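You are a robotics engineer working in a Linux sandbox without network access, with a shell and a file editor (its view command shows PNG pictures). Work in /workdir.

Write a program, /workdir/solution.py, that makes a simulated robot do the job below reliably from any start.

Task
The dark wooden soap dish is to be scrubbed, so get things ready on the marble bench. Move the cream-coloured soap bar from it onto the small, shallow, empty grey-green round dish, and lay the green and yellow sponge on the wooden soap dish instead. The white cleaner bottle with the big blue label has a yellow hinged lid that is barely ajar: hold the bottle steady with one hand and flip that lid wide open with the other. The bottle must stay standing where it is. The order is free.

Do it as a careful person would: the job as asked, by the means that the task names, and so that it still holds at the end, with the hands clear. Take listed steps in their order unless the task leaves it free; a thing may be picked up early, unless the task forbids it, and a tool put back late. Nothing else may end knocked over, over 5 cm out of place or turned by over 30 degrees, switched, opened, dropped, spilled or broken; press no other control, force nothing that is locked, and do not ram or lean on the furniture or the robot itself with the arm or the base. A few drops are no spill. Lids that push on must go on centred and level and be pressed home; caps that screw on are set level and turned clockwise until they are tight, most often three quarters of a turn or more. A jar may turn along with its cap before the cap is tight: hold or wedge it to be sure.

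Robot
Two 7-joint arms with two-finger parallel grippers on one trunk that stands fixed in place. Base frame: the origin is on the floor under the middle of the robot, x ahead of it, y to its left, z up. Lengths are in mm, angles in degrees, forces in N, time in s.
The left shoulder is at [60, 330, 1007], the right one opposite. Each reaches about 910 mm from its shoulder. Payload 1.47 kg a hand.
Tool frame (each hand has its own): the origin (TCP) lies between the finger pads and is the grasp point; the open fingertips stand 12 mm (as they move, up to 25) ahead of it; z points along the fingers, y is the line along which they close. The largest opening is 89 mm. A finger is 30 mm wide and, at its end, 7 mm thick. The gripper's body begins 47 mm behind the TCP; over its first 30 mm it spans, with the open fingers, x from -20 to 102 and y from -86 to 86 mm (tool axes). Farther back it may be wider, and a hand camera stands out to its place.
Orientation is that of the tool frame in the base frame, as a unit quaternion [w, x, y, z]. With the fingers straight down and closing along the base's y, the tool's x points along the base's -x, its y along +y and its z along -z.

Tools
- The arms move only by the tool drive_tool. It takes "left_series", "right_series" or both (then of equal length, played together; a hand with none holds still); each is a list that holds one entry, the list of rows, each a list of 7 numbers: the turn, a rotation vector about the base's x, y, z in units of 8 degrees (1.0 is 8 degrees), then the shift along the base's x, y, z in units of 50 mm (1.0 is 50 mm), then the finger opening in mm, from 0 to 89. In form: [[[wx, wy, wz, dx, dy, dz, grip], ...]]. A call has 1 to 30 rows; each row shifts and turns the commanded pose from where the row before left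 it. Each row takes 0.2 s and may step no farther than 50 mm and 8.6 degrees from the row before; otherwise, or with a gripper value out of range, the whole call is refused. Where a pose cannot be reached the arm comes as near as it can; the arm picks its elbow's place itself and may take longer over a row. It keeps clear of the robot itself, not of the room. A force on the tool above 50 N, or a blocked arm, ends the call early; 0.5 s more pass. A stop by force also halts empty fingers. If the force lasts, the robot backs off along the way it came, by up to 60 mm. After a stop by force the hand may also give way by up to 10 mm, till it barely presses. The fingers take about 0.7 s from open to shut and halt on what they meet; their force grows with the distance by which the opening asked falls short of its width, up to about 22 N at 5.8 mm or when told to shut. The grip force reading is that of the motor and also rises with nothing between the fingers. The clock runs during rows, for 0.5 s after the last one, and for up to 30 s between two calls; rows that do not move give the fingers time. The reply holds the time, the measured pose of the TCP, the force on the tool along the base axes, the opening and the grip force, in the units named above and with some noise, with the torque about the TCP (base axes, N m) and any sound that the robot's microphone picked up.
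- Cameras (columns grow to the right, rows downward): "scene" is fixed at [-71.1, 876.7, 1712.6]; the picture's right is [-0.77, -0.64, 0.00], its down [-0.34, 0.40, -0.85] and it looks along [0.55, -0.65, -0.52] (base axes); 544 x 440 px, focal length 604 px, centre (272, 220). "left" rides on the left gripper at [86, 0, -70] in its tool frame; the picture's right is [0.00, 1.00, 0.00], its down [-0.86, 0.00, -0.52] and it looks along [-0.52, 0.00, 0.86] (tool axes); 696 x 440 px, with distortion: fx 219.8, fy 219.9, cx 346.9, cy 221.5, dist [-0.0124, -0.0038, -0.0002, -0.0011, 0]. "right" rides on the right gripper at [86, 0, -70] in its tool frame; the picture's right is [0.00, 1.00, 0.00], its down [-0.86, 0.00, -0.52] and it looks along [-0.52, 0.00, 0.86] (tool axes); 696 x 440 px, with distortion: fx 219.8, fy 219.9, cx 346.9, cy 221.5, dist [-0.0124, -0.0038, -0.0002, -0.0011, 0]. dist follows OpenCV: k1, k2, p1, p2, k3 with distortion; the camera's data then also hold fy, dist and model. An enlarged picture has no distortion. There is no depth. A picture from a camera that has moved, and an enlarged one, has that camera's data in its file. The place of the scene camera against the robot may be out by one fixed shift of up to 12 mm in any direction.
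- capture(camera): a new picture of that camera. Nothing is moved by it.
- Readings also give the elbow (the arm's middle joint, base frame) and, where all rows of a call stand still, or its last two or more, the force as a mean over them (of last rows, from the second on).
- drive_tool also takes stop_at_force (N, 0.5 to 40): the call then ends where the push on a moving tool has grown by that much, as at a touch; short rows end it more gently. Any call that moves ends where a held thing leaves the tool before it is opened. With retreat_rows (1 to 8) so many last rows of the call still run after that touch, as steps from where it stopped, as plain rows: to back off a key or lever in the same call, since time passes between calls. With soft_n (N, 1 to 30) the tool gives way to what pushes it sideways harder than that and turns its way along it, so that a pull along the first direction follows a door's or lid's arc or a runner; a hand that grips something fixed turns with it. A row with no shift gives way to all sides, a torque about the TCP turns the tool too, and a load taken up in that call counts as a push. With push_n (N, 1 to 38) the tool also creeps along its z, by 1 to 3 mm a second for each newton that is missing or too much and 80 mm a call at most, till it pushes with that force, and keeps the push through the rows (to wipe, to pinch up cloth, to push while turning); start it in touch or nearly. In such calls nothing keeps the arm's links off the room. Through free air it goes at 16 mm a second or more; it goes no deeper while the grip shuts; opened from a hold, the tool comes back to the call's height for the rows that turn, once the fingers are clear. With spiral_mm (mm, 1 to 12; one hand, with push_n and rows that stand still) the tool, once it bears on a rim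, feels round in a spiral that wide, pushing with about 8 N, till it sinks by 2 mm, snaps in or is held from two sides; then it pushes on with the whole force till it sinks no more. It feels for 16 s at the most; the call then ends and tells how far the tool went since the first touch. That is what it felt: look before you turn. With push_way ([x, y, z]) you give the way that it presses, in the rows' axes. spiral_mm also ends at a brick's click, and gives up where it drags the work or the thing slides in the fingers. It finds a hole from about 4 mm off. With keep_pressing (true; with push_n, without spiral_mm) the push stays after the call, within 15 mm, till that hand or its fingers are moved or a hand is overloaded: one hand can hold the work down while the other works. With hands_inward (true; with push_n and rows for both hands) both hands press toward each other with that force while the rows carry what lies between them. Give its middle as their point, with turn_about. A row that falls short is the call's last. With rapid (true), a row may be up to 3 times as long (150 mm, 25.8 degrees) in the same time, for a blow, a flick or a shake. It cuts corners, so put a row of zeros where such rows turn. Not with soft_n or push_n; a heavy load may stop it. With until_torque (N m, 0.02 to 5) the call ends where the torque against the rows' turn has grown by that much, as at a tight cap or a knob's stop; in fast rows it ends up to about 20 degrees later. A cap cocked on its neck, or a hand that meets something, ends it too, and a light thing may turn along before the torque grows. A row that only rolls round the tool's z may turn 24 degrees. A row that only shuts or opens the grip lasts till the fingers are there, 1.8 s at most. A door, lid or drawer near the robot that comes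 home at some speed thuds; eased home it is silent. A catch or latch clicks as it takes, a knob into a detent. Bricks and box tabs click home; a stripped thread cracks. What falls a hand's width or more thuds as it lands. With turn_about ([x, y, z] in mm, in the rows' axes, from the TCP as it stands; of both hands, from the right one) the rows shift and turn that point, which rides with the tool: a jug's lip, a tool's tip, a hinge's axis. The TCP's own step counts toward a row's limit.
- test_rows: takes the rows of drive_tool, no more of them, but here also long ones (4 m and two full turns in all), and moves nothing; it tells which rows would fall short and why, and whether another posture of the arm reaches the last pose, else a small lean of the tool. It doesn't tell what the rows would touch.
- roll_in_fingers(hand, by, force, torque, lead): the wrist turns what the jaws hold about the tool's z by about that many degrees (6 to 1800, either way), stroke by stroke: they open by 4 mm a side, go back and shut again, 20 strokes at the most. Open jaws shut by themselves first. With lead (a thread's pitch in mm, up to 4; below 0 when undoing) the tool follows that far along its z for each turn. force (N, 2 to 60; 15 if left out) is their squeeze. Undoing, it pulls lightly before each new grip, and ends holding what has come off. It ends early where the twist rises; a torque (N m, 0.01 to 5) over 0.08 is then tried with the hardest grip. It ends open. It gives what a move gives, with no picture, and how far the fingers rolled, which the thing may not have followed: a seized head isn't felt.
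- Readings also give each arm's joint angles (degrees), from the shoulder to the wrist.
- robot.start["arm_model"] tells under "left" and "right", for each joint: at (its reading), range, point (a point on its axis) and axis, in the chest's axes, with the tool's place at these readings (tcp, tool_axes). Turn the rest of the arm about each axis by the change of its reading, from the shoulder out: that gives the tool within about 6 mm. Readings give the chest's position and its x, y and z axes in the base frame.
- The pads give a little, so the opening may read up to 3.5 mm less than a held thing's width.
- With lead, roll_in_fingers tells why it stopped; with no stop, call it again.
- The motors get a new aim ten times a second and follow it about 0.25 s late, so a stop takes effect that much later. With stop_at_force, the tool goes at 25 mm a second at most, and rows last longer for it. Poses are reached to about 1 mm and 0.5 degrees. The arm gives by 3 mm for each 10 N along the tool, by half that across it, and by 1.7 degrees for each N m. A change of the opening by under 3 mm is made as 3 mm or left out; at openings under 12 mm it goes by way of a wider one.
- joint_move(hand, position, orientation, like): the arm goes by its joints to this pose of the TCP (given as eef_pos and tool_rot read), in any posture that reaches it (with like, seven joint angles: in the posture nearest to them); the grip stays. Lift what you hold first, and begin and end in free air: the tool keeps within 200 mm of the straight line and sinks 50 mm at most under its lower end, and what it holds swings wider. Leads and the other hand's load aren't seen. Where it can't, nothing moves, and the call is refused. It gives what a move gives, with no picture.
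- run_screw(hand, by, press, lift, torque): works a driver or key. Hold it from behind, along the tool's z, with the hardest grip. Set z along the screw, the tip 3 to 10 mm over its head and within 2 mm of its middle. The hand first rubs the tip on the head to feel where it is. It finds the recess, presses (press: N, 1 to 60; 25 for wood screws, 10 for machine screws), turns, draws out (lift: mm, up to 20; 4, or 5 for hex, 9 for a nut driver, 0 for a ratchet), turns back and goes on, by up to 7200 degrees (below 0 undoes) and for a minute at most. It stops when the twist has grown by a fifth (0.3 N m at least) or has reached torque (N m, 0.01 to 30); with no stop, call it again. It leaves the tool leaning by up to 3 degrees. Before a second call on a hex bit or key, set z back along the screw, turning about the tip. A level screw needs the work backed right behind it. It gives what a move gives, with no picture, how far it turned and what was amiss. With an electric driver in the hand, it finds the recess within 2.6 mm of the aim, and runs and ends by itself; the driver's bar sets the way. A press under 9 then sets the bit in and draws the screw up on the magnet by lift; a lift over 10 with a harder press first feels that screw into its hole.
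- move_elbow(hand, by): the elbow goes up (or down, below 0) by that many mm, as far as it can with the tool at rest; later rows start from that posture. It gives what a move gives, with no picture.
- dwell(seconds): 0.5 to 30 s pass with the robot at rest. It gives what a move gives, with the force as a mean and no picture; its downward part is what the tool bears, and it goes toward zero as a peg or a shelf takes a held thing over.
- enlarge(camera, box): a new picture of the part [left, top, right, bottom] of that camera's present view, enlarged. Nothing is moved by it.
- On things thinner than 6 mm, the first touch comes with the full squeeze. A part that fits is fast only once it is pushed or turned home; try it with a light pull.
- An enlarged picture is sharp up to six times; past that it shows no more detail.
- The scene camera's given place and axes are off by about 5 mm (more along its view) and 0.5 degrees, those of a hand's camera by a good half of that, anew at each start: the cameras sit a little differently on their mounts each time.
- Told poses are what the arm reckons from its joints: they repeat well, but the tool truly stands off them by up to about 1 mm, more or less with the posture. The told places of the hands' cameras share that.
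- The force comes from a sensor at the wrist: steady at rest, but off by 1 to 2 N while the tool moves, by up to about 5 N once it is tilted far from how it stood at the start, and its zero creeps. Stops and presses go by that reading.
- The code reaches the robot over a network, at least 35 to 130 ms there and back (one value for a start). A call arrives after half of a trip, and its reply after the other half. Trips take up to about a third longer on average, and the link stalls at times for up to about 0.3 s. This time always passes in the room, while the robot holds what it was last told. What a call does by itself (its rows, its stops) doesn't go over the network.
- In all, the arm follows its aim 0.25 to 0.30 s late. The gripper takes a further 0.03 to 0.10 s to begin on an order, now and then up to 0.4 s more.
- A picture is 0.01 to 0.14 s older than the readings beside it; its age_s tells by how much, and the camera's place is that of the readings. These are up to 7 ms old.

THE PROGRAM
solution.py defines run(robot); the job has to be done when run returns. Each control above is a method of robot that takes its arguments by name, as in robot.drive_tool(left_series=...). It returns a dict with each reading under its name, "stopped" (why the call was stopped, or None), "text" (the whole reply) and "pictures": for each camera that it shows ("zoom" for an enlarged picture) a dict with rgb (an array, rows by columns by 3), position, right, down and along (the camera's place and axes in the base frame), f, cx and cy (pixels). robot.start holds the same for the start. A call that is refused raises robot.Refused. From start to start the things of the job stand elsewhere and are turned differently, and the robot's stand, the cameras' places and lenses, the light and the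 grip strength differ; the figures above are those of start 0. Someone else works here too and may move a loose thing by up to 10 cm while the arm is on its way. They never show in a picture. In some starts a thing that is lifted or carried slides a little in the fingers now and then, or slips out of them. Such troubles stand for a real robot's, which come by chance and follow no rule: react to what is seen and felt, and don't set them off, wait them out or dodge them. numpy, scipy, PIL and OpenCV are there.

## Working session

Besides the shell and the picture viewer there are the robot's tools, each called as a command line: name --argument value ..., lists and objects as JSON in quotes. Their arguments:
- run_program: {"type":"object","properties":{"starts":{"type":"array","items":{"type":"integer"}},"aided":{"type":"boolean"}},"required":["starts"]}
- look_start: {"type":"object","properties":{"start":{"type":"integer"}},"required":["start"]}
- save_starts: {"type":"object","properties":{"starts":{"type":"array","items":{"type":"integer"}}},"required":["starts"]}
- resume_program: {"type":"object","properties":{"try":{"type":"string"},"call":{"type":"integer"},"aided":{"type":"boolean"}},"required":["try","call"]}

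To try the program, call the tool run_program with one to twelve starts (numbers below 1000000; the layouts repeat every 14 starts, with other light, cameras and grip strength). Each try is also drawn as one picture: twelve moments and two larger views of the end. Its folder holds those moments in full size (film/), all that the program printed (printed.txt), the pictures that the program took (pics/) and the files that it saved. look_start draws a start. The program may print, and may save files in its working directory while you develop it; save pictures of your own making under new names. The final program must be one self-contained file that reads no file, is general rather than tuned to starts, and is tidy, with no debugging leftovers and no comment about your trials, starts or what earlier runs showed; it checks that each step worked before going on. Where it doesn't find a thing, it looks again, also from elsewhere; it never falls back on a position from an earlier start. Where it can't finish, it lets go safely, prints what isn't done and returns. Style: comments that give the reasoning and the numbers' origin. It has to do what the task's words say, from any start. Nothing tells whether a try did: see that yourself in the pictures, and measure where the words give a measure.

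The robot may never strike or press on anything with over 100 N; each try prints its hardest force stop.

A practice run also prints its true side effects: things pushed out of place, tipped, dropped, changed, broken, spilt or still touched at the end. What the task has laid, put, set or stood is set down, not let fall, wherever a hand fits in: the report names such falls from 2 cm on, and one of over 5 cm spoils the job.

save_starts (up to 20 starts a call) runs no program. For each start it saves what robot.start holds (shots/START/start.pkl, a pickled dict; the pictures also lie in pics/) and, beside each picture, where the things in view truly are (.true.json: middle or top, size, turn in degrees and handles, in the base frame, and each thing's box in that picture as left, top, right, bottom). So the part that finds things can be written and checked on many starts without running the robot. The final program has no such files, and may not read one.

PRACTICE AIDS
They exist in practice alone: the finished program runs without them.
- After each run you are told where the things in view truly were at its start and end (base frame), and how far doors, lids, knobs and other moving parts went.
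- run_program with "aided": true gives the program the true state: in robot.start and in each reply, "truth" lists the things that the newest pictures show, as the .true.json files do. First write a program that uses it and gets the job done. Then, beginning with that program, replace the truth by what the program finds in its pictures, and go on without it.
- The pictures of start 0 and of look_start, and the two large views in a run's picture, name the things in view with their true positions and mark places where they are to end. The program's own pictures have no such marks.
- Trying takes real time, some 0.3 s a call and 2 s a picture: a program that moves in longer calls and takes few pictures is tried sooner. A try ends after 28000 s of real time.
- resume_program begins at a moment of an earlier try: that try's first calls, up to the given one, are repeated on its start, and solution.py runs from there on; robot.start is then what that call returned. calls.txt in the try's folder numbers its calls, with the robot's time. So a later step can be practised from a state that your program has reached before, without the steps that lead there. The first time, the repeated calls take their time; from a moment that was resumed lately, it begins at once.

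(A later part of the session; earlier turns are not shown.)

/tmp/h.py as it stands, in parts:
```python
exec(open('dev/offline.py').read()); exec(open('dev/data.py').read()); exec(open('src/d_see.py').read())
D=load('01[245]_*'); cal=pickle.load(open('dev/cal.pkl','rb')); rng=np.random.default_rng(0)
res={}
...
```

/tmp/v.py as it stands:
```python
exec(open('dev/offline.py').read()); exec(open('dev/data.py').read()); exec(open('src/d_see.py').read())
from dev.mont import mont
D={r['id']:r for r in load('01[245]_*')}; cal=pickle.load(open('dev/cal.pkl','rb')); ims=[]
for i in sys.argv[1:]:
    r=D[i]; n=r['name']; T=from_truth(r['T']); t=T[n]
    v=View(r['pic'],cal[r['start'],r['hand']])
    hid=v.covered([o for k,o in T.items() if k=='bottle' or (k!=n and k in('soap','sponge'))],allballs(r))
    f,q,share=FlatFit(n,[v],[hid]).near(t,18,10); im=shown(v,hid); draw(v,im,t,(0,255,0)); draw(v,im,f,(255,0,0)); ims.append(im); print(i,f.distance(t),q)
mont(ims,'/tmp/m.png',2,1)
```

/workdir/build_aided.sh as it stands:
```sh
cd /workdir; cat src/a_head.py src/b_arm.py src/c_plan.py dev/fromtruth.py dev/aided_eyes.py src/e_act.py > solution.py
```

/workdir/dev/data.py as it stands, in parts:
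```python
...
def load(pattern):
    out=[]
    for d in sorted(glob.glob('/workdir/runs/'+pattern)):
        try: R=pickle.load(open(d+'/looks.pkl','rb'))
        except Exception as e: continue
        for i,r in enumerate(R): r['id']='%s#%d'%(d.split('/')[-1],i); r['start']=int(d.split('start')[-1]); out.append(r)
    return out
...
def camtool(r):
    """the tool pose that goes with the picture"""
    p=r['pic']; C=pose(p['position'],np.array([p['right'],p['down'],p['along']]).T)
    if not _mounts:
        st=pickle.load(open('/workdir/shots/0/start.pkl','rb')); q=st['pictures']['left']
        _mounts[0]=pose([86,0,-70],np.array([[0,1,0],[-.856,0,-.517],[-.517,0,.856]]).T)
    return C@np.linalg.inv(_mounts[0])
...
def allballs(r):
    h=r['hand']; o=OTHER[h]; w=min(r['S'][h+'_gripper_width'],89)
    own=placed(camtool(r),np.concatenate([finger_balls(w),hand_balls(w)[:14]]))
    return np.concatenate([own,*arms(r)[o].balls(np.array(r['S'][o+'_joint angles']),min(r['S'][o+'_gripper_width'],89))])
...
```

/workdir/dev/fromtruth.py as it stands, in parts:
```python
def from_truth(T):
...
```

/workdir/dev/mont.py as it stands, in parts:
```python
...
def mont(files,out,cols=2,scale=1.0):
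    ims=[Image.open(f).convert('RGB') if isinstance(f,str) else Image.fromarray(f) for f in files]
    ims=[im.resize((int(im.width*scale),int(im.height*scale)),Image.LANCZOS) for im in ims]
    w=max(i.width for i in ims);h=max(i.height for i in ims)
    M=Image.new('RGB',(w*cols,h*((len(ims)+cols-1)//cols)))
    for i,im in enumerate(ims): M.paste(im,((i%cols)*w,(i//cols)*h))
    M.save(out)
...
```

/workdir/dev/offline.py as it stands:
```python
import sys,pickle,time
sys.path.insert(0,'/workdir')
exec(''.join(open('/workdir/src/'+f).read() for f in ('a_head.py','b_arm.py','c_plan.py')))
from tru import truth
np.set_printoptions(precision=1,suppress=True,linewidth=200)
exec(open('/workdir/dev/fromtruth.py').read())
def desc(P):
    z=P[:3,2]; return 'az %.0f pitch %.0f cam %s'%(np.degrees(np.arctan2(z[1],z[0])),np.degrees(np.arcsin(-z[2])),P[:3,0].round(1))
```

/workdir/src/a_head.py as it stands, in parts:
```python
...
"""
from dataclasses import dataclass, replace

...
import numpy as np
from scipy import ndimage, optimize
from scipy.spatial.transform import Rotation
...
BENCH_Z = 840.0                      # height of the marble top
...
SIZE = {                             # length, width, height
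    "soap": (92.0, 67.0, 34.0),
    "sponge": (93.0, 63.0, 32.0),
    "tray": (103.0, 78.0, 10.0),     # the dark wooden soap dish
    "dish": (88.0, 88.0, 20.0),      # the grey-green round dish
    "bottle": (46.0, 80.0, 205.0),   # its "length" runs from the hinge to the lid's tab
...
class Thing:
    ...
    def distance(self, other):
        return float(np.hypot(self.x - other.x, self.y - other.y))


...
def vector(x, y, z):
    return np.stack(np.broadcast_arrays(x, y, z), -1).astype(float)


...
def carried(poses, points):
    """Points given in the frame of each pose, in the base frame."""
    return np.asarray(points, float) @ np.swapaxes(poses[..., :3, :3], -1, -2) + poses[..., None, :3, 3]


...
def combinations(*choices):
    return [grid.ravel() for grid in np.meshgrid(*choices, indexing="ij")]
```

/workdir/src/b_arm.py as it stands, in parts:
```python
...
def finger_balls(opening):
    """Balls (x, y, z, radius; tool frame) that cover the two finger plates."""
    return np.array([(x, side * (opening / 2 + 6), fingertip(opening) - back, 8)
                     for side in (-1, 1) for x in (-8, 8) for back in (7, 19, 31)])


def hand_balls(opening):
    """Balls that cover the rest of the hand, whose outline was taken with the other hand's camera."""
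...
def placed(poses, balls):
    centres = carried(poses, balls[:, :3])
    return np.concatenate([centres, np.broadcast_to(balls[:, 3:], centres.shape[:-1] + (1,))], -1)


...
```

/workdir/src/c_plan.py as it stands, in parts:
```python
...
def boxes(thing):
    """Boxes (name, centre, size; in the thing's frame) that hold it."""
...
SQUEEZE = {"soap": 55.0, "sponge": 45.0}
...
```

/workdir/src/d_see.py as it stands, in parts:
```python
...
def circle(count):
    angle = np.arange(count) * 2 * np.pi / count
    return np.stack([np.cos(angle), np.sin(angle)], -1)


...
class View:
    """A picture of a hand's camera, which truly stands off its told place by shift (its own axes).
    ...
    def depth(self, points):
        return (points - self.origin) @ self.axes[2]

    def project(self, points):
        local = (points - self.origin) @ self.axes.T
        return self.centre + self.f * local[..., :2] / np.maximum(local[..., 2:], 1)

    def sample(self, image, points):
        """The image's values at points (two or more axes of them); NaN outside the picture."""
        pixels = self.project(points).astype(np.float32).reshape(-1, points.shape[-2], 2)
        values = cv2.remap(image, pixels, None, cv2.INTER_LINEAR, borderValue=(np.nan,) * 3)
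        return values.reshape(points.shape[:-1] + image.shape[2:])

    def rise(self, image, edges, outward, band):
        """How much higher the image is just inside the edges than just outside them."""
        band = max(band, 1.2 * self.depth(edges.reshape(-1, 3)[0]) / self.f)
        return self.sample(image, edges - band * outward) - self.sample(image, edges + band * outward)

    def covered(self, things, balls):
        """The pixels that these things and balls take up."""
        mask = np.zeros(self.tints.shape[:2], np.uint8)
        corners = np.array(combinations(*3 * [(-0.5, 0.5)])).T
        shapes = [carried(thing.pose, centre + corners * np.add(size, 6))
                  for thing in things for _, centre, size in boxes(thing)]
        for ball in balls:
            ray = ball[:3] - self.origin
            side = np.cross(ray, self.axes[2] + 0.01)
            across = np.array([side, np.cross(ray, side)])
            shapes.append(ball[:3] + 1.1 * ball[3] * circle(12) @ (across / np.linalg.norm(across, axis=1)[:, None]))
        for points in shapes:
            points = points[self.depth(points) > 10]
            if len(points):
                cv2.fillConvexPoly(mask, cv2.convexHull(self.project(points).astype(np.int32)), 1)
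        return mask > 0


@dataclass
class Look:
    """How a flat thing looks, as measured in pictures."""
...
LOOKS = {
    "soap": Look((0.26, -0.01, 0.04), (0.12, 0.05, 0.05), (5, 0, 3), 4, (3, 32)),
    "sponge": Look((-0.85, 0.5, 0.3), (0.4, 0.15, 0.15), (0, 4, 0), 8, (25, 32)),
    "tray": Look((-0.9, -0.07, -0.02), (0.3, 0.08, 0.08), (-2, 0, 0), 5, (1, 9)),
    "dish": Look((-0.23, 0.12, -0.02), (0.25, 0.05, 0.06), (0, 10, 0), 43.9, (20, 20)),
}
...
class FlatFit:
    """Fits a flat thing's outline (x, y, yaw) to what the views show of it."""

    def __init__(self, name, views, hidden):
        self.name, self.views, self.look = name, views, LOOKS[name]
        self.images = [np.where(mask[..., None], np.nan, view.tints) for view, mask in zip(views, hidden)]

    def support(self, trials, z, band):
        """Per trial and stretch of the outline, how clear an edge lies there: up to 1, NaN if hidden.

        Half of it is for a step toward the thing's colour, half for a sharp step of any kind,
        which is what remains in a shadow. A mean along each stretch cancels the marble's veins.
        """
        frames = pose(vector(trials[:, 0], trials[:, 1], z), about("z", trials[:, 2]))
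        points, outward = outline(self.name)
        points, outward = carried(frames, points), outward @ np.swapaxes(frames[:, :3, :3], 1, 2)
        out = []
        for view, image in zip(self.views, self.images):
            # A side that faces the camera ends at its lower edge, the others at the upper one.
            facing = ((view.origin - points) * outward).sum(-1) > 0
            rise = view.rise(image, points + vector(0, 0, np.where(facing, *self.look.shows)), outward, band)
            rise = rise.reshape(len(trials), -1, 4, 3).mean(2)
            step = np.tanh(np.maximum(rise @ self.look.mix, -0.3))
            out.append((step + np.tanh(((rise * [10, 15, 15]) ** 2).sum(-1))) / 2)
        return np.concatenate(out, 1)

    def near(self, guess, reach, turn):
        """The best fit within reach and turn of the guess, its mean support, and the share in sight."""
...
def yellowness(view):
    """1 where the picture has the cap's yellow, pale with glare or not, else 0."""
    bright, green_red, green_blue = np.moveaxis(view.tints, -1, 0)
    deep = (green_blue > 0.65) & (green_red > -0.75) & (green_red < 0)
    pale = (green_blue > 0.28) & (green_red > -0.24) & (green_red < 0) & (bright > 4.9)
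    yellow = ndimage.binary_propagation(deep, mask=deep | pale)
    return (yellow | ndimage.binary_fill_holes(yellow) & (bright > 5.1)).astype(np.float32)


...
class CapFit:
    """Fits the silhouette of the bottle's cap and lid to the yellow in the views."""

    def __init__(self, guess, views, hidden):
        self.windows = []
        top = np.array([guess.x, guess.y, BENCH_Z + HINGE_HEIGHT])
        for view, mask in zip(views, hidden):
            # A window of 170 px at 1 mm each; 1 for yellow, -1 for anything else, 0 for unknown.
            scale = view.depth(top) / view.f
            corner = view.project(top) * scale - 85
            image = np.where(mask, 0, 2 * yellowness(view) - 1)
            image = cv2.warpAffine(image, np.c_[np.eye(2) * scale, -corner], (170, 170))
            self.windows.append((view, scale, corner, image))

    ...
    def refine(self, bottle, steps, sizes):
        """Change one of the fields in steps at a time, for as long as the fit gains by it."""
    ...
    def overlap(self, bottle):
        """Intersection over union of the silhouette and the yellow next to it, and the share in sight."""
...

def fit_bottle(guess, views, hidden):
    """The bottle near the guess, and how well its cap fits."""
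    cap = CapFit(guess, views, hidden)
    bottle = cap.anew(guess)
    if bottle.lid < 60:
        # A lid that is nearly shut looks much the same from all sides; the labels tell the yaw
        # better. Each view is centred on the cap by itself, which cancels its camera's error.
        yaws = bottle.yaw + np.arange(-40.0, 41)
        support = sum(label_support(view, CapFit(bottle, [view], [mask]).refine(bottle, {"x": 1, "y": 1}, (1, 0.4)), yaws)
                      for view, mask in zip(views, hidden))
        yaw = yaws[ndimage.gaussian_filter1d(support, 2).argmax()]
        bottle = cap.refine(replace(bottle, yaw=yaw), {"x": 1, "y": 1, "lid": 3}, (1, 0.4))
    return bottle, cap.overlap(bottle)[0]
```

View /tmp/m.png

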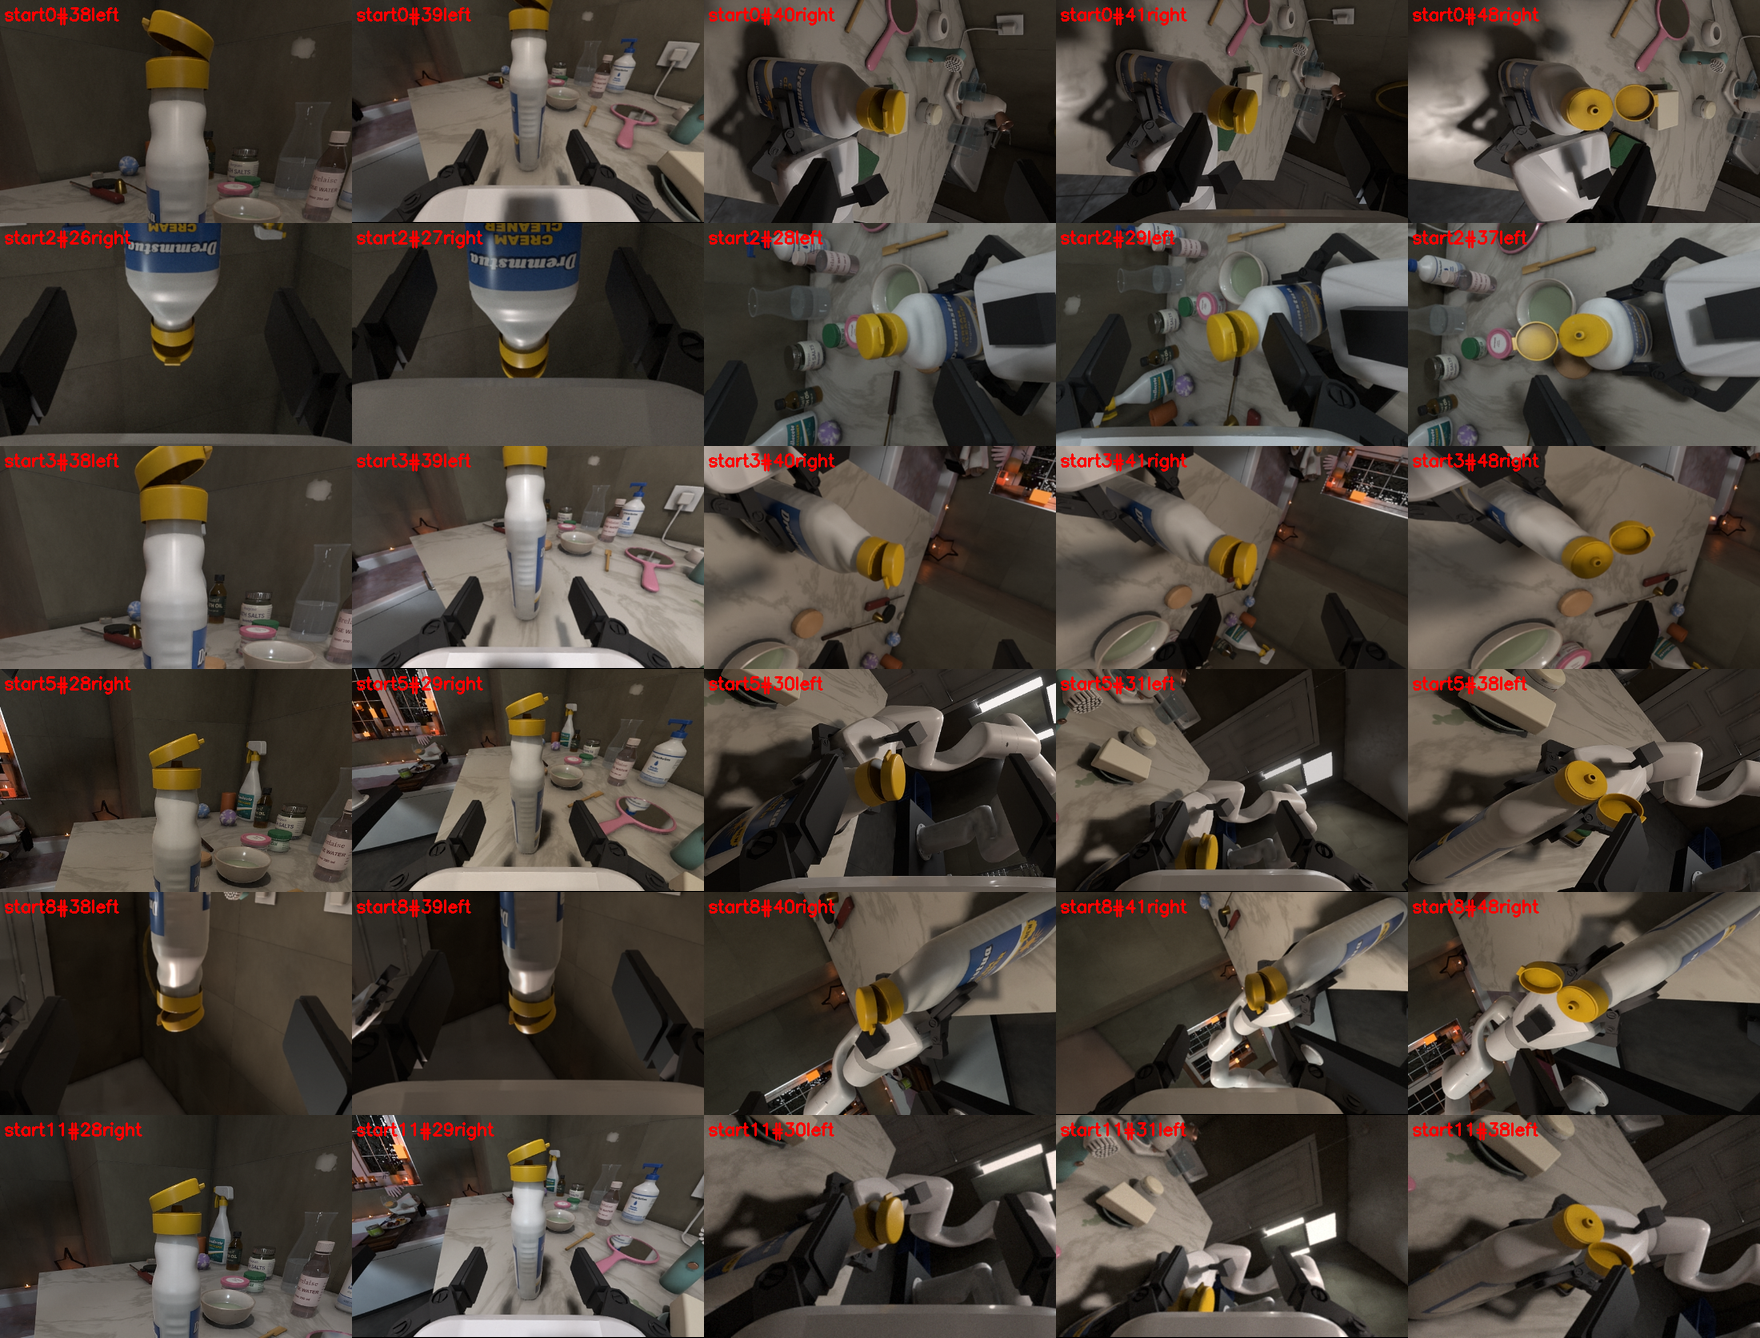

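```bash
cd /workdir && cat > /tmp/b1.py <<'E'
exec(open('dev/offline.py').read()); exec(open('dev/data.py').read()); exec(open('src/d_see.py').read())
D=load('01[245]_*'); cal=pickle.load(open('dev/cal.pkl','rb')); rng=np.random.default_rng(0)
for s in range(14):
    L=[r for r in D if r['start']==s and r['tag']=='look' and r['name']=='bottle']
    line=''
    for r in L[:5]:
        T=from_truth(r['T']); t=T['bottle']
        v=View(r['pic'],cal.get((s,r['hand']),np.zeros(3)))
        h=r['hand']; w=min(r['S'][h+'_gripper_width'],89)
        own=placed(camtool(r),np.concatenate([finger_balls(w),hand_balls(w)[:14]]))
        hid=v.covered([T['sponge']] if T['sponge'].z>800 and False else [],own)
        g=replace(t,x=t.x+rng.uniform(-6,6),y=t.y+rng.uniform(-6,6),yaw=t.yaw+rng.uniform(-2,2),lid=min(150,t.lid+rng.uniform(-5,5)))
        c=CapFit(g,[v],[hid]); f=c.refine(g,{'x':1,'y':1,'lid':3},(4,2,1,.4)); q,sh=c.overlap(f)
        ray=np.array([t.x,t.y])-v.origin[:2]; ray/=np.linalg.norm(ray); e=np.array([f.x-t.x,f.y-t.y])
        line+=' | al %4.1f lat %4.1f lid %3.0f iou %.2f sh %.2f'%(e@ray,np.cross(np.r_[ray,0],np.r_[e,0])[2],f.lid,q,sh)
    print('%2d'%s,line)
E
python /tmp/b1.py; python /tmp/h.py
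```

```text
 0  | al -3.6 lat -0.4 lid  19 iou 0.84 sh 1.00 | al -4.0 lat -0.4 lid  21 iou 0.83 sh 0.54 | al  1.1 lat -1.0 lid  18 iou 0.92 sh 1.00 | al  1.4 lat -1.4 lid  20 iou 0.91 sh 1.00 | al  1.4 lat -0.9 lid 155 iou 0.91 sh 1.00
 1 
 2  | al -10.3 lat -0.2 lid   1 iou 0.68 sh 1.00 | al -4.4 lat -0.2 lid   1 iou 0.44 sh 1.00 | al -0.3 lat -0.5 lid  16 iou 0.98 sh 1.00 | al -0.5 lat -0.1 lid  18 iou 0.98 sh 1.00 | al -0.0 lat -1.3 lid 131 iou 0.80 sh 1.00
 3  | al -3.8 lat  0.5 lid  18 iou 0.88 sh 0.92 | al -2.3 lat  0.3 lid  21 iou 0.77 sh 0.35 | al  0.4 lat  0.7 lid  18 iou 0.97 sh 1.00 | al  0.4 lat  0.7 lid  19 iou 0.96 sh 1.00 | al  0.8 lat  0.9 lid 152 iou 0.97 sh 1.00
 4  | al -1.7 lat -1.9 lid  18 iou 0.61 sh 1.00 | al -4.0 lat -1.6 lid  14 iou 0.53 sh 1.00 | al  1.7 lat  0.2 lid  19 iou 0.94 sh 1.00 | al  2.8 lat -0.4 lid  22 iou 0.89 sh 1.00 | al  1.9 lat -0.3 lid 154 iou 0.94 sh 1.00
 5  | al  1.7 lat  1.1 lid  21 iou 0.89 sh 1.00 | al  1.7 lat  1.7 lid  21 iou 0.88 sh 1.00 | al  0.6 lat -1.1 lid  19 iou 0.85 sh 1.00 | al  2.8 lat -0.8 lid  17 iou 0.76 sh 0.87 | al -0.5 lat -0.7 lid 150 iou 0.93 sh 0.89
 6  | al -1.9 lat  0.8 lid  21 iou 0.80 sh 0.94 | al  0.1 lat  1.6 lid  24 iou 0.69 sh 0.40 | al -1.0 lat  0.4 lid  20 iou 0.94 sh 1.00 | al -0.9 lat  0.9 lid  19 iou 0.95 sh 1.00 | al -1.6 lat  1.1 lid 152 iou 0.96 sh 1.00
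 7  | al  0.8 lat  1.5 lid  21 iou 0.76 sh 0.99 | al -5.9 lat  0.6 lid   6 iou 0.82 sh 0.48 | al  1.4 lat  2.6 lid  19 iou 0.97 sh 1.00 | al  2.1 lat  2.7 lid  19 iou 0.95 sh 1.00 | al  2.3 lat  3.1 lid 155 iou 0.90 sh 1.00
 8  | al -4.2 lat -0.1 lid  15 iou 0.62 sh 1.00 | al -7.5 lat  1.1 lid   1 iou 0.51 sh 1.00 | al  1.5 lat  0.8 lid  19 iou 0.96 sh 1.00 | al  0.5 lat  0.9 lid  20 iou 0.96 sh 1.00 | al  0.9 lat  1.1 lid 150 iou 0.95 sh 1.00
 9  | al -0.8 lat -1.5 lid  20 iou 0.86 sh 0.97 | al -2.1 lat -1.7 lid  15 iou 0.83 sh 0.48 | al  1.1 lat -1.3 lid  21 iou 0.97 sh 1.00 | al  0.3 lat -1.4 lid  21 iou 0.92 sh 1.00 | al  1.8 lat -0.9 lid 150 iou 0.59 sh 1.00
10  | al -0.1 lat  0.0 lid  19 iou 0.61 sh 1.00 | al -3.1 lat -0.5 lid  11 iou 0.53 sh 1.00 | al  0.6 lat -0.4 lid  23 iou 0.97 sh 1.00 | al  1.0 lat -0.2 lid  21 iou 0.95 sh 1.00 | al  0.4 lat -0.3 lid 140 iou 0.90 sh 1.00
11  | al  0.1 lat  0.3 lid  23 iou 0.79 sh 1.00 | al  0.7 lat  0.5 lid  25 iou 0.78 sh 1.00 | al  0.7 lat -0.7 lid  19 iou 0.81 sh 0.98 | al  7.8 lat -1.9 lid  13 iou 0.67 sh 0.59 | al  0.3 lat  0.5 lid 153 iou 0.93 sh 0.90
12  | al -3.0 lat  0.4 lid  16 iou 0.65 sh 1.00 | al -1.3 lat  1.1 lid  17 iou 0.55 sh 1.00 | al  2.3 lat  1.0 lid  21 iou 0.96 sh 1.00 | al  0.2 lat  0.5 lid  19 iou 0.96 sh 1.00 | al  1.1 lat  0.6 lid 147 iou 0.96 sh 1.00
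13  | al -7.6 lat -1.8 lid   8 iou 0.61 sh 1.00 | al -4.3 lat -2.2 lid  11 iou 0.54 sh 1.00 | al -0.1 lat  0.1 lid  21 iou 0.93 sh 1.00 | al  0.4 lat  0.5 lid  19 iou 0.90 sh 1.00 | al  1.5 lat -0.3 lid 149 iou 0.91 sh 1.00
soap 42 err [1.6 3.  3.8] yaw [0.4 1.  1.7] q [57.  71.2 90.9] share [ 70.8  87.5 100. ] bias [0.3 0.1 0. ]
   015_start11#5 err 3.8 yaw -0.3 q 0.70 share 0.79 [1.1 2.3 2.8] look 39
   015_start9#4 err 3.8 yaw -0.8 q 1.00 share 1.00 [2.9 2.4 0.5] look 79
dish 14 err [ 3.2  4.4 10.8] yaw [3.3 5.  5.7] q [48.7 83.4 87.7] share [16.7 26.2 41.7] bias [-0.2 -1.5 -0.6]
   014_start0#9 err 10.8 yaw -4.4 q 0.49 share 0.25 [-8.8  4.7  4.1] look 49
   015_start3#9 err 3.6 yaw 3.3 q 0.88 share 0.38 [-1.1 -3.3 -0.7] look 79
   015_start5#9 err 4.2 yaw -3.3 q 0.91 share 0.29 [ 3.4 -1.6 -1.9] look 39
   015_start6#9 err 4.5 yaw 3.2 q 0.87 share 0.42 [ 2.2 -2.5 -3.1] look 39
   015_start9#9 err 4.0 yaw 5.7 q 0.87 share 0.54 [4.  0.3 0. ] look 79
sponge 62 err [1.1 1.9 2.4] yaw [0.3 0.6 0.9] q [83.1 92.2 98. ] share [ 62.5 100.  100. ] bias [-0.3 -0.1 -0.1]
tray 13 err [ 4.7 21.8 22.8] yaw [ 0.9  6.1 16.4] q [ 0.  43.1 94.3] share [ 0.   4.2 62.5] bias [-1.1 -1.2 -0.1]
   012_start2#19 err 22.1 yaw -16.4 q 0.76 share 0.08 [ -6.8 -20.6  -4. ] look 79
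   014_start0#31 err 20.8 yaw 4.0 q 0.78 share 0.04 [17.9 -9.9  3.3] look 71
   015_start11#21 err 10.7 yaw -6.0 q 0.78 share 0.08 [10.6 -1.4  0.4] look 71
   015_start13#21 err 13.7 yaw 3.0 q 0.35 share 0.04 [-8.5 10.6 -1.7] look 81
   015_start3#31 err 22.8 yaw -5.0 q 0.00 share 0.00 [  9.9 -10.  -17.9] look 29
   015_start7#21 err 4.7 yaw 0.5 q 0.99 share 1.00 [-4.1  2.3  0. ] look 89
   015_start9#31 err 5.5 yaw -0.1 q 0.74 share 0.67 [-2.8  4.1  2.5] look 59
0.03523540496826172
```

```bash
cd /workdir && python /tmp/v.py '015_start7#21' '015_start9#31' '014_start0#9' '015_start9#4'
```

```text
015_start7#21 4.716990566028302 0.9847592097323478
015_start9#31 2.9154759474226504 0.9774876726577411
014_start0#9 5.385164807134504 0.8437827802349892
015_start9#4 3.5355339059327378 0.9910974696833614
```

View /tmp/m.png

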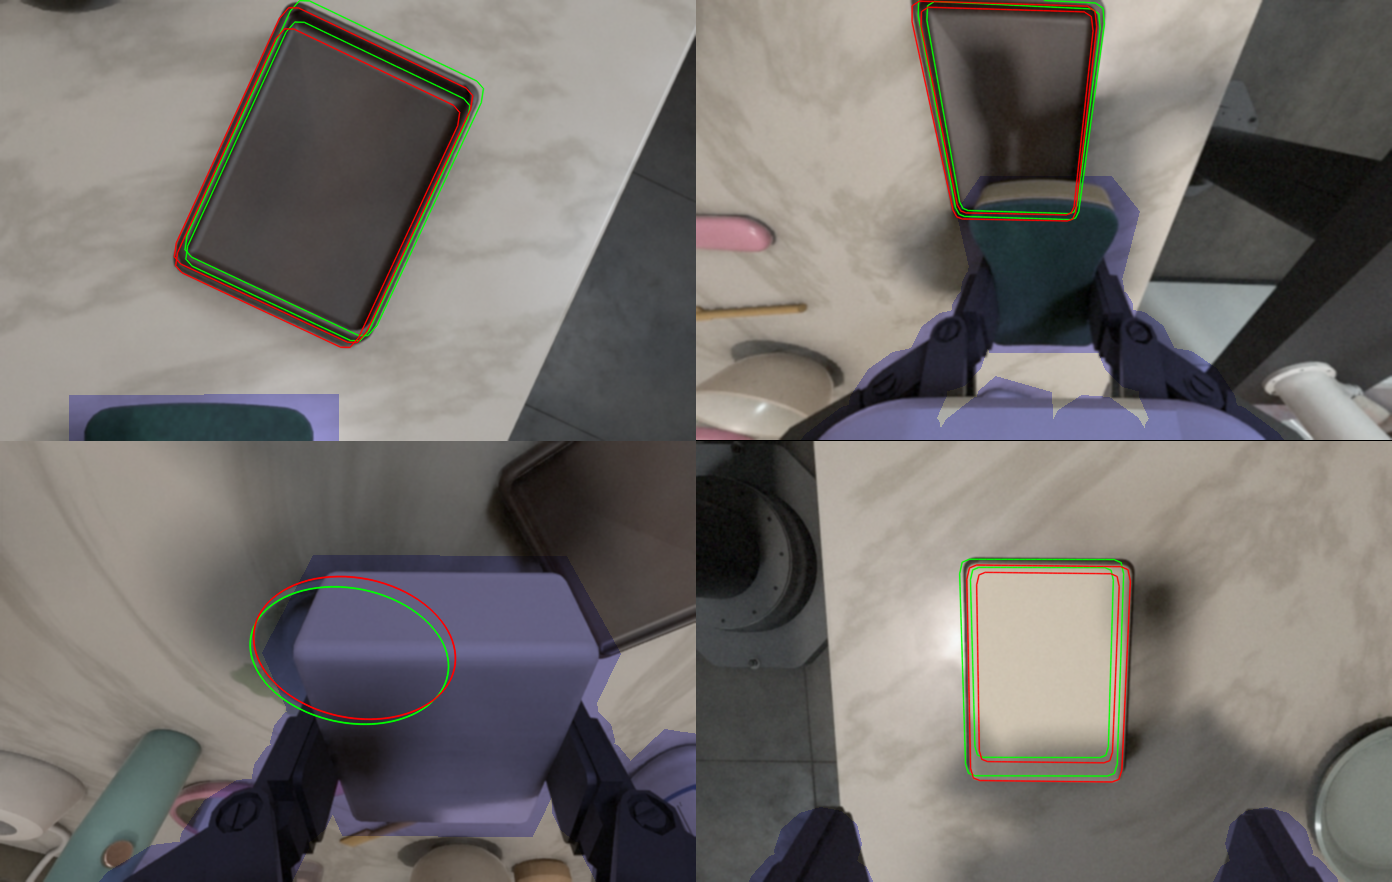

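```bash
cd /workdir && cp -r src /tmp/src_backup_1 && python - <<'E'
s=open('src/d_see.py').read()
old=s[s.index('    def covered(self'):s.index('@dataclass\nclass Look')]
new='''    def without(self, things=(), balls=()):
        """This view with the pixels that the things and balls take up blanked out (NaN)."""
        corners = np.array(combinations(*3 * [(-0.5, 0.5)])).T
        shapes = [carried(thing.pose, centre + corners * np.add(size, 6))
                  for thing in things for _, centre, size in boxes(thing)]
        for ball in balls:
            ray = ball[:3] - self.origin
            side = np.cross(ray, self.axes[2] + 0.01)
            across = np.array([side, np.cross(ray, side)])
            across /= np.linalg.norm(across, axis=1, keepdims=True)
            shapes.append(ball[:3] + 1.1 * ball[3] * circle(12) @ across)
        view = copy(self)
        view.tints = self.tints.copy()
        for points in shapes:
            points = points[self.depth(points) > 10]
            if len(points):
                cv2.fillConvexPoly(view.tints, cv2.convexHull(self.project(points).astype(np.int32)), (np.nan,) * 3)
        return view


def mean_seen(values, axis):
    """The mean over what is in sight (not NaN); 0 where nothing is."""
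    return np.nansum(values, axis) / np.maximum(np.isfinite(values).sum(axis), 1)


def front_edge(views):
    """The x of the bench's front edge, where the dark floor gives way to the light marble."""
    x, y = np.arange(400.0, 700, 2), np.arange(-300.0, 301, 10)
    bright = np.concatenate([view.sample(view.tints, vector(x[:, None], y, BENCH_Z))[..., 0] for view in views], 1)
    return x[ndimage.gaussian_filter1d(np.nanmedian(bright, 1), 4, order=1).argmax()]


class Chart:
    """The bench top as a grid, with the marble's own tints taken out of the views of it."""
    CELL = 4.0

    def __init__(self, views):
        self.front = front_edge(views)
        self.x, self.y = np.meshgrid(self.front + np.arange(0, 520, self.CELL),
                                     np.arange(-640, 640, self.CELL), indexing="ij")
        self.views = [self.against_marble(view) for view in views]

    def against_marble(self, view):
        """Light and lens shade the marble smoothly: fit a quadric to it, shunning what lies on it."""
        def terms(pixels):
            u, v = np.moveaxis((pixels - view.centre) / view.f, -1, 0)
            return np.stack([u * 0 + 1, u, v, u * u, u * v, v * v], -1)

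        points = vector(self.x, self.y, BENCH_Z)[4:110:2, ::2]
        tints = view.sample(view.tints, points)
        seen = np.isfinite(tints[..., 0])
        basis, tints = terms(view.project(points[seen])), tints[seen]
        marble = np.median(tints, 0)
        for spread in (0.3, 0.2, 0.1, 0.1, 0.07, 0.07):
            weight = 1 / (1 + (((tints - marble) * [1, 3, 3] / spread) ** 2).sum(1, keepdims=True))
            fit = np.linalg.lstsq(weight * basis, weight * tints, rcond=None)[0]
            marble = basis @ fit
        view = copy(view)
        pixels = np.moveaxis(np.indices(view.tints.shape[:2])[::-1], 0, -1)
        view.tints = (view.tints - terms(pixels) @ fit).astype(np.float32)
        return view

    def patches(self, name, z, likeness, size):
        """Guesses for a thing: the three patches of this size, at height z, that are most like it.

        likeness has a view and an image of 0 to 1 for each camera. Yields guesses and their means.
        """
        layers = np.array([view.sample(image, vector(self.x, self.y, z)) for view, image in likeness])
        mean = ndimage.uniform_filter(mean_seen(layers, 0), int(size / self.CELL) | 1)
        for _ in range(3):
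            best = np.unravel_index(mean.argmax(), mean.shape)
            yield Thing(name, self.x[best], self.y[best], BENCH_Z, 0.0), mean[best]
            mean[np.hypot(self.x - self.x[best], self.y - self.y[best]) < 60] = 0


'''
s=s.replace(old,new)
s=s.replace('''    def __init__(self, name, views, hidden):
        self.name, self.views, self.look = name, views, LOOKS[name]
        self.images = [np.where(mask[..., None], np.nan, view.tints) for view, mask in zip(views, hidden)]
''','''    def __init__(self, name, views):
        self.name, self.views, self.look = name, views, LOOKS[name]
''')
s=s.replace("for view, image in zip(self.views, self.images):","for view in self.views:").replace("rise = view.rise(image, points + vector","rise = view.rise(view.tints, points + vector")
s=s.replace("def __init__(self, guess, views, hidden):","def __init__(self, guess, views):").replace("        for view, mask in zip(views, hidden):\n            # A window","        for view in views:\n            # A window")
s=s.replace("image = np.where(mask, 0, 2 * yellowness(view) - 1)","image = np.nan_to_num(2 * yellowness(view) - 1)")
s=s.replace("    return (yellow | ndimage.binary_fill_holes(yellow) & (bright > 5.1)).astype(np.float32)","    return (yellow | ndimage.binary_fill_holes(yellow) & (bright > 5.1)) + 0 * bright")
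s=s.replace("def fit_bottle(guess, views, hidden):","def fit_bottle(guess, views):").replace("CapFit(guess, views, hidden)","CapFit(guess, views)").replace("CapFit(bottle, [view], [mask])","CapFit(bottle, [view])").replace("                      for view, mask in zip(views, hidden))","                      for view in views)")
open('src/d_see.py','w').write(s+'\n')
a=open('src/a_head.py').read()
a=a.replace("from dataclasses","from copy import copy\nfrom dataclasses").replace("from scipy import ndimage, optimize","from scipy import ndimage")
open('src/a_head.py','w').write(a)
E
cat > /tmp/s1.py <<'E'
exec(open('dev/offline.py').read()); exec(open('dev/data.py').read()); exec(open('src/d_see.py').read())
from dev.mont import mont
D=load('01[245]_*'); cal=pickle.load(open('dev/cal.pkl','rb'))
Z=[r for r in D if r['tag']=='survey']; P=list(zip(Z[::2],Z[1::2])); print(len(P)); ims=[]; done=set()
for a,b in P:
    if a['start'] in done: continue
    done.add(a['start'])
    V=[View(r['pic'],cal.get((r['start'],r['hand']),np.zeros(3))).without([],allballs(r)) for r in (a,b)]
    t0=time.time(); c=Chart(V); print(a['start'],c.front,round(time.time()-t0,2),end=' | ')
    if a['start'] in (1,2,3,6):
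        for v in c.views:
            o=v.sample(v.tints,vector(c.x,c.y,BENCH_Z))[::-1,::-1]
            ims.append(np.nan_to_num(128+o*[250,600,600]).clip(0,255).astype('uint8'))
mont(ims,'/tmp/m.png',2,2.8)
E
python /tmp/s1.py
```

```text
68
2 520.0 0.07 | 0 516.0 0.03 | 1 568.0 0.03 | 10 568.0 0.03 | 11 518.0 0.03 | 12 568.0 0.03 | 13 518.0 0.03 | 3 516.0 0.03 | 4 518.0 0.03 | 5 518.0 0.03 | 6 518.0 0.03 | 7 518.0 0.03 | 8 518.0 0.03 | 9 518.0 0.03 | 
```

View /tmp/m.png

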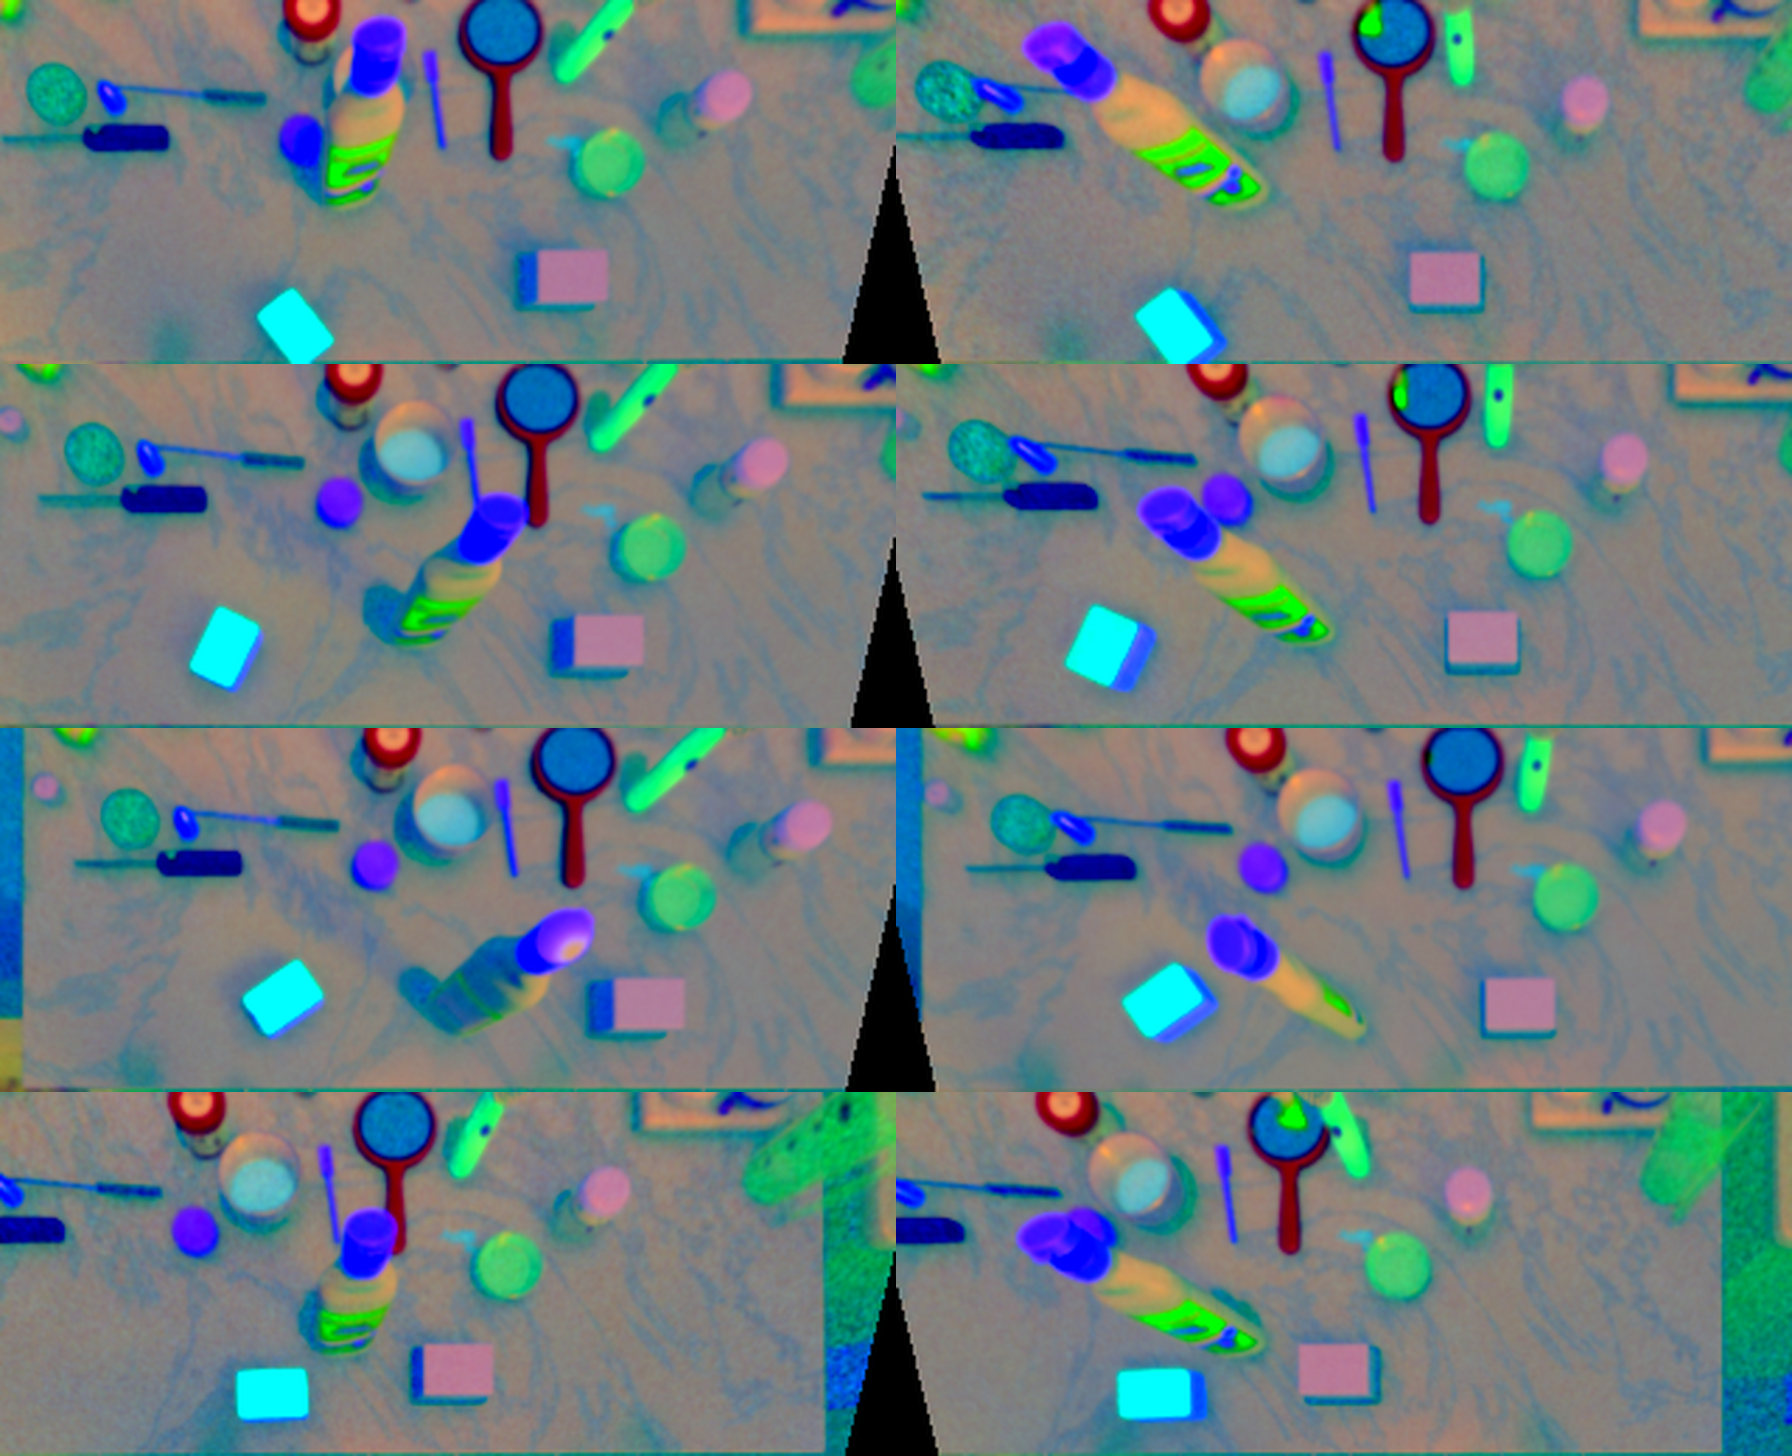

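```bash
cd /workdir && cat > /tmp/s2.py <<'E'
exec(open('dev/offline.py').read()); exec(open('dev/data.py').read()); exec(open('src/d_see.py').read())
from dev.mont import mont
D=load('01[245]_*'); cal=pickle.load(open('dev/cal.pkl','rb'))
Z=[r for r in D if r['tag']=='survey']; P=list(zip(Z[::2],Z[1::2])); res={}
for a,b in P:
    T=from_truth(b['T'])
    if T['sponge'].z<800: continue
    V=[View(r['pic'],cal.get((r['start'],r['hand']),np.zeros(3))).without([],allballs(r)) for r in (a,b)]
    c=Chart(V); t=T['bottle']
    g,m=next(c.patches('bottle',1045,[(v,yellowness(v)) for v in V],24))
    res.setdefault('bottle',[]).append((a['id'],g.distance(t),0,m,0,0,True))
    cover=[t]
    for n in('sponge','soap','dish','tray'):
        L=LOOKS[n]; W=[v.without(cover) for v in c.views]
        like=[(v,np.exp(-.5*(((v.tints-np.float32(L.tints))/np.float32(L.spread))**2).sum(-1))) for v in W]
        fit=FlatFit(n,W); t=T[n]
        covered=n in('dish','tray') and min(t.distance(T[k]) for k in('soap','sponge'))<30
        for g,m in c.patches(n,BENCH_Z+SIZE[n][2]+5*(n in SQUEEZE),like,44):
            if m<.05: continue
            fs=[fit.near(replace(g,z=z),18,90) for z in ((842,860) if n=='soap' else (842,) if n=='sponge' else (840,))]
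            f,q,sh=max(fs,key=lambda r:r[1])
            res.setdefault(n+('-cov' if covered else ''),[]).append((a['id'],f.distance(t),f.z-t.z,m,q,sh,g.distance(t)<50))
        if n in SQUEEZE: cover.append(t)
np.set_printoptions(precision=2)
for n,a in res.items():
    for ok in (True,False):
        b=[x for x in a if x[6]==ok]
        if b: print(n,ok,len(b),'err',np.percentile([x[1] for x in b],[50,90,100]),'dz',np.percentile([abs(x[2]) for x in b],[50,100]),'col',np.percentile([x[3] for x in b],[0,10,50,100]),'q',np.percentile([x[4] for x in b],[0,10,50,100]),'sh',np.percentile([x[5] for x in b],[0,50,100]),'sum',np.percentile([x[3]+x[4] for x in b],[0,100]))
pickle.dump(res,open('/tmp/res.pkl','wb'))
E
time python /tmp/s2.py
```

```text
bottle True 61 err [2.24 6.71 8.49] dz [0. 0.] col [0.97 0.99 1.   1.  ] q [0. 0. 0. 0.] sh [0. 0. 0.] sum [0.97 1.  ]
sponge True 84 err [ 2.03 18.79 25.71] dz [2. 5.] col [0.11 0.31 0.87 0.96] q [0.38 0.46 0.84 0.91] sh [0.5 1.  1. ] sum [0.5  1.86]
sponge False 83 err [30.08 40.92 54.36] dz [2. 5.] col [0.06 0.08 0.13 0.34] q [0.28 0.31 0.37 0.48] sh [0.48 1.   1.  ] sum [0.36 0.78]
soap True 91 err [ 2.55 19.53 28.  ] dz [ 0. 18.] col [0.35 0.48 0.94 0.99] q [0.33 0.45 0.86 0.95] sh [0.5 1.  1. ] sum [0.85 1.92]
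soap False 92 err [182.54 487.24 624.26] dz [ 0. 18.] col [0.35 0.43 0.81 0.88] q [0.28 0.3  0.32 0.73] sh [0.5 1.  1. ] sum [0.66 1.2 ]
dish True 17 err [ 3.35 12.76 17.03] dz [0. 0.] col [0.28 0.32 0.98 0.99] q [0.23 0.27 0.71 0.78] sh [0.5 1.  1. ] sum [0.55 1.77]
dish False 25 err [393.68 452.13 456.16] dz [0. 0.] col [0.2  0.26 0.39 0.66] q [0.16 0.3  0.36 0.55] sh [0.62 0.75 1.  ] sum [0.39 1.02]
tray-cov False 120 err [372.6  896.38 910.59] dz [0. 0.] col [0.21 0.24 0.29 0.77] q [0.16 0.32 0.45 0.7 ] sh [0.17 0.67 1.  ] sum [0.53 1.25]
dish-cov False 141 err [387.62 448.74 532.67] dz [0. 0.] col [0.15 0.17 0.3  0.69] q [0.23 0.29 0.41 0.58] sh [0.62 1.   1.  ] sum [0.42 1.01]
tray True 41 err [ 3.   15.03 23.01] dz [0. 0.] col [0.5  0.57 0.76 0.95] q [0.46 0.56 0.93 0.97] sh [0.67 1.   1.  ] sum [0.97 1.9 ]
tray False 22 err [304.43 904.28 906.11] dz [0. 0.] col [0.29 0.3  0.34 0.73] q [0.26 0.32 0.47 0.56] sh [0.23 0.58 1.  ] sum [0.59 1.28]
real	1m20.853s
user	1m26.892s
sys	0m0.735s
```

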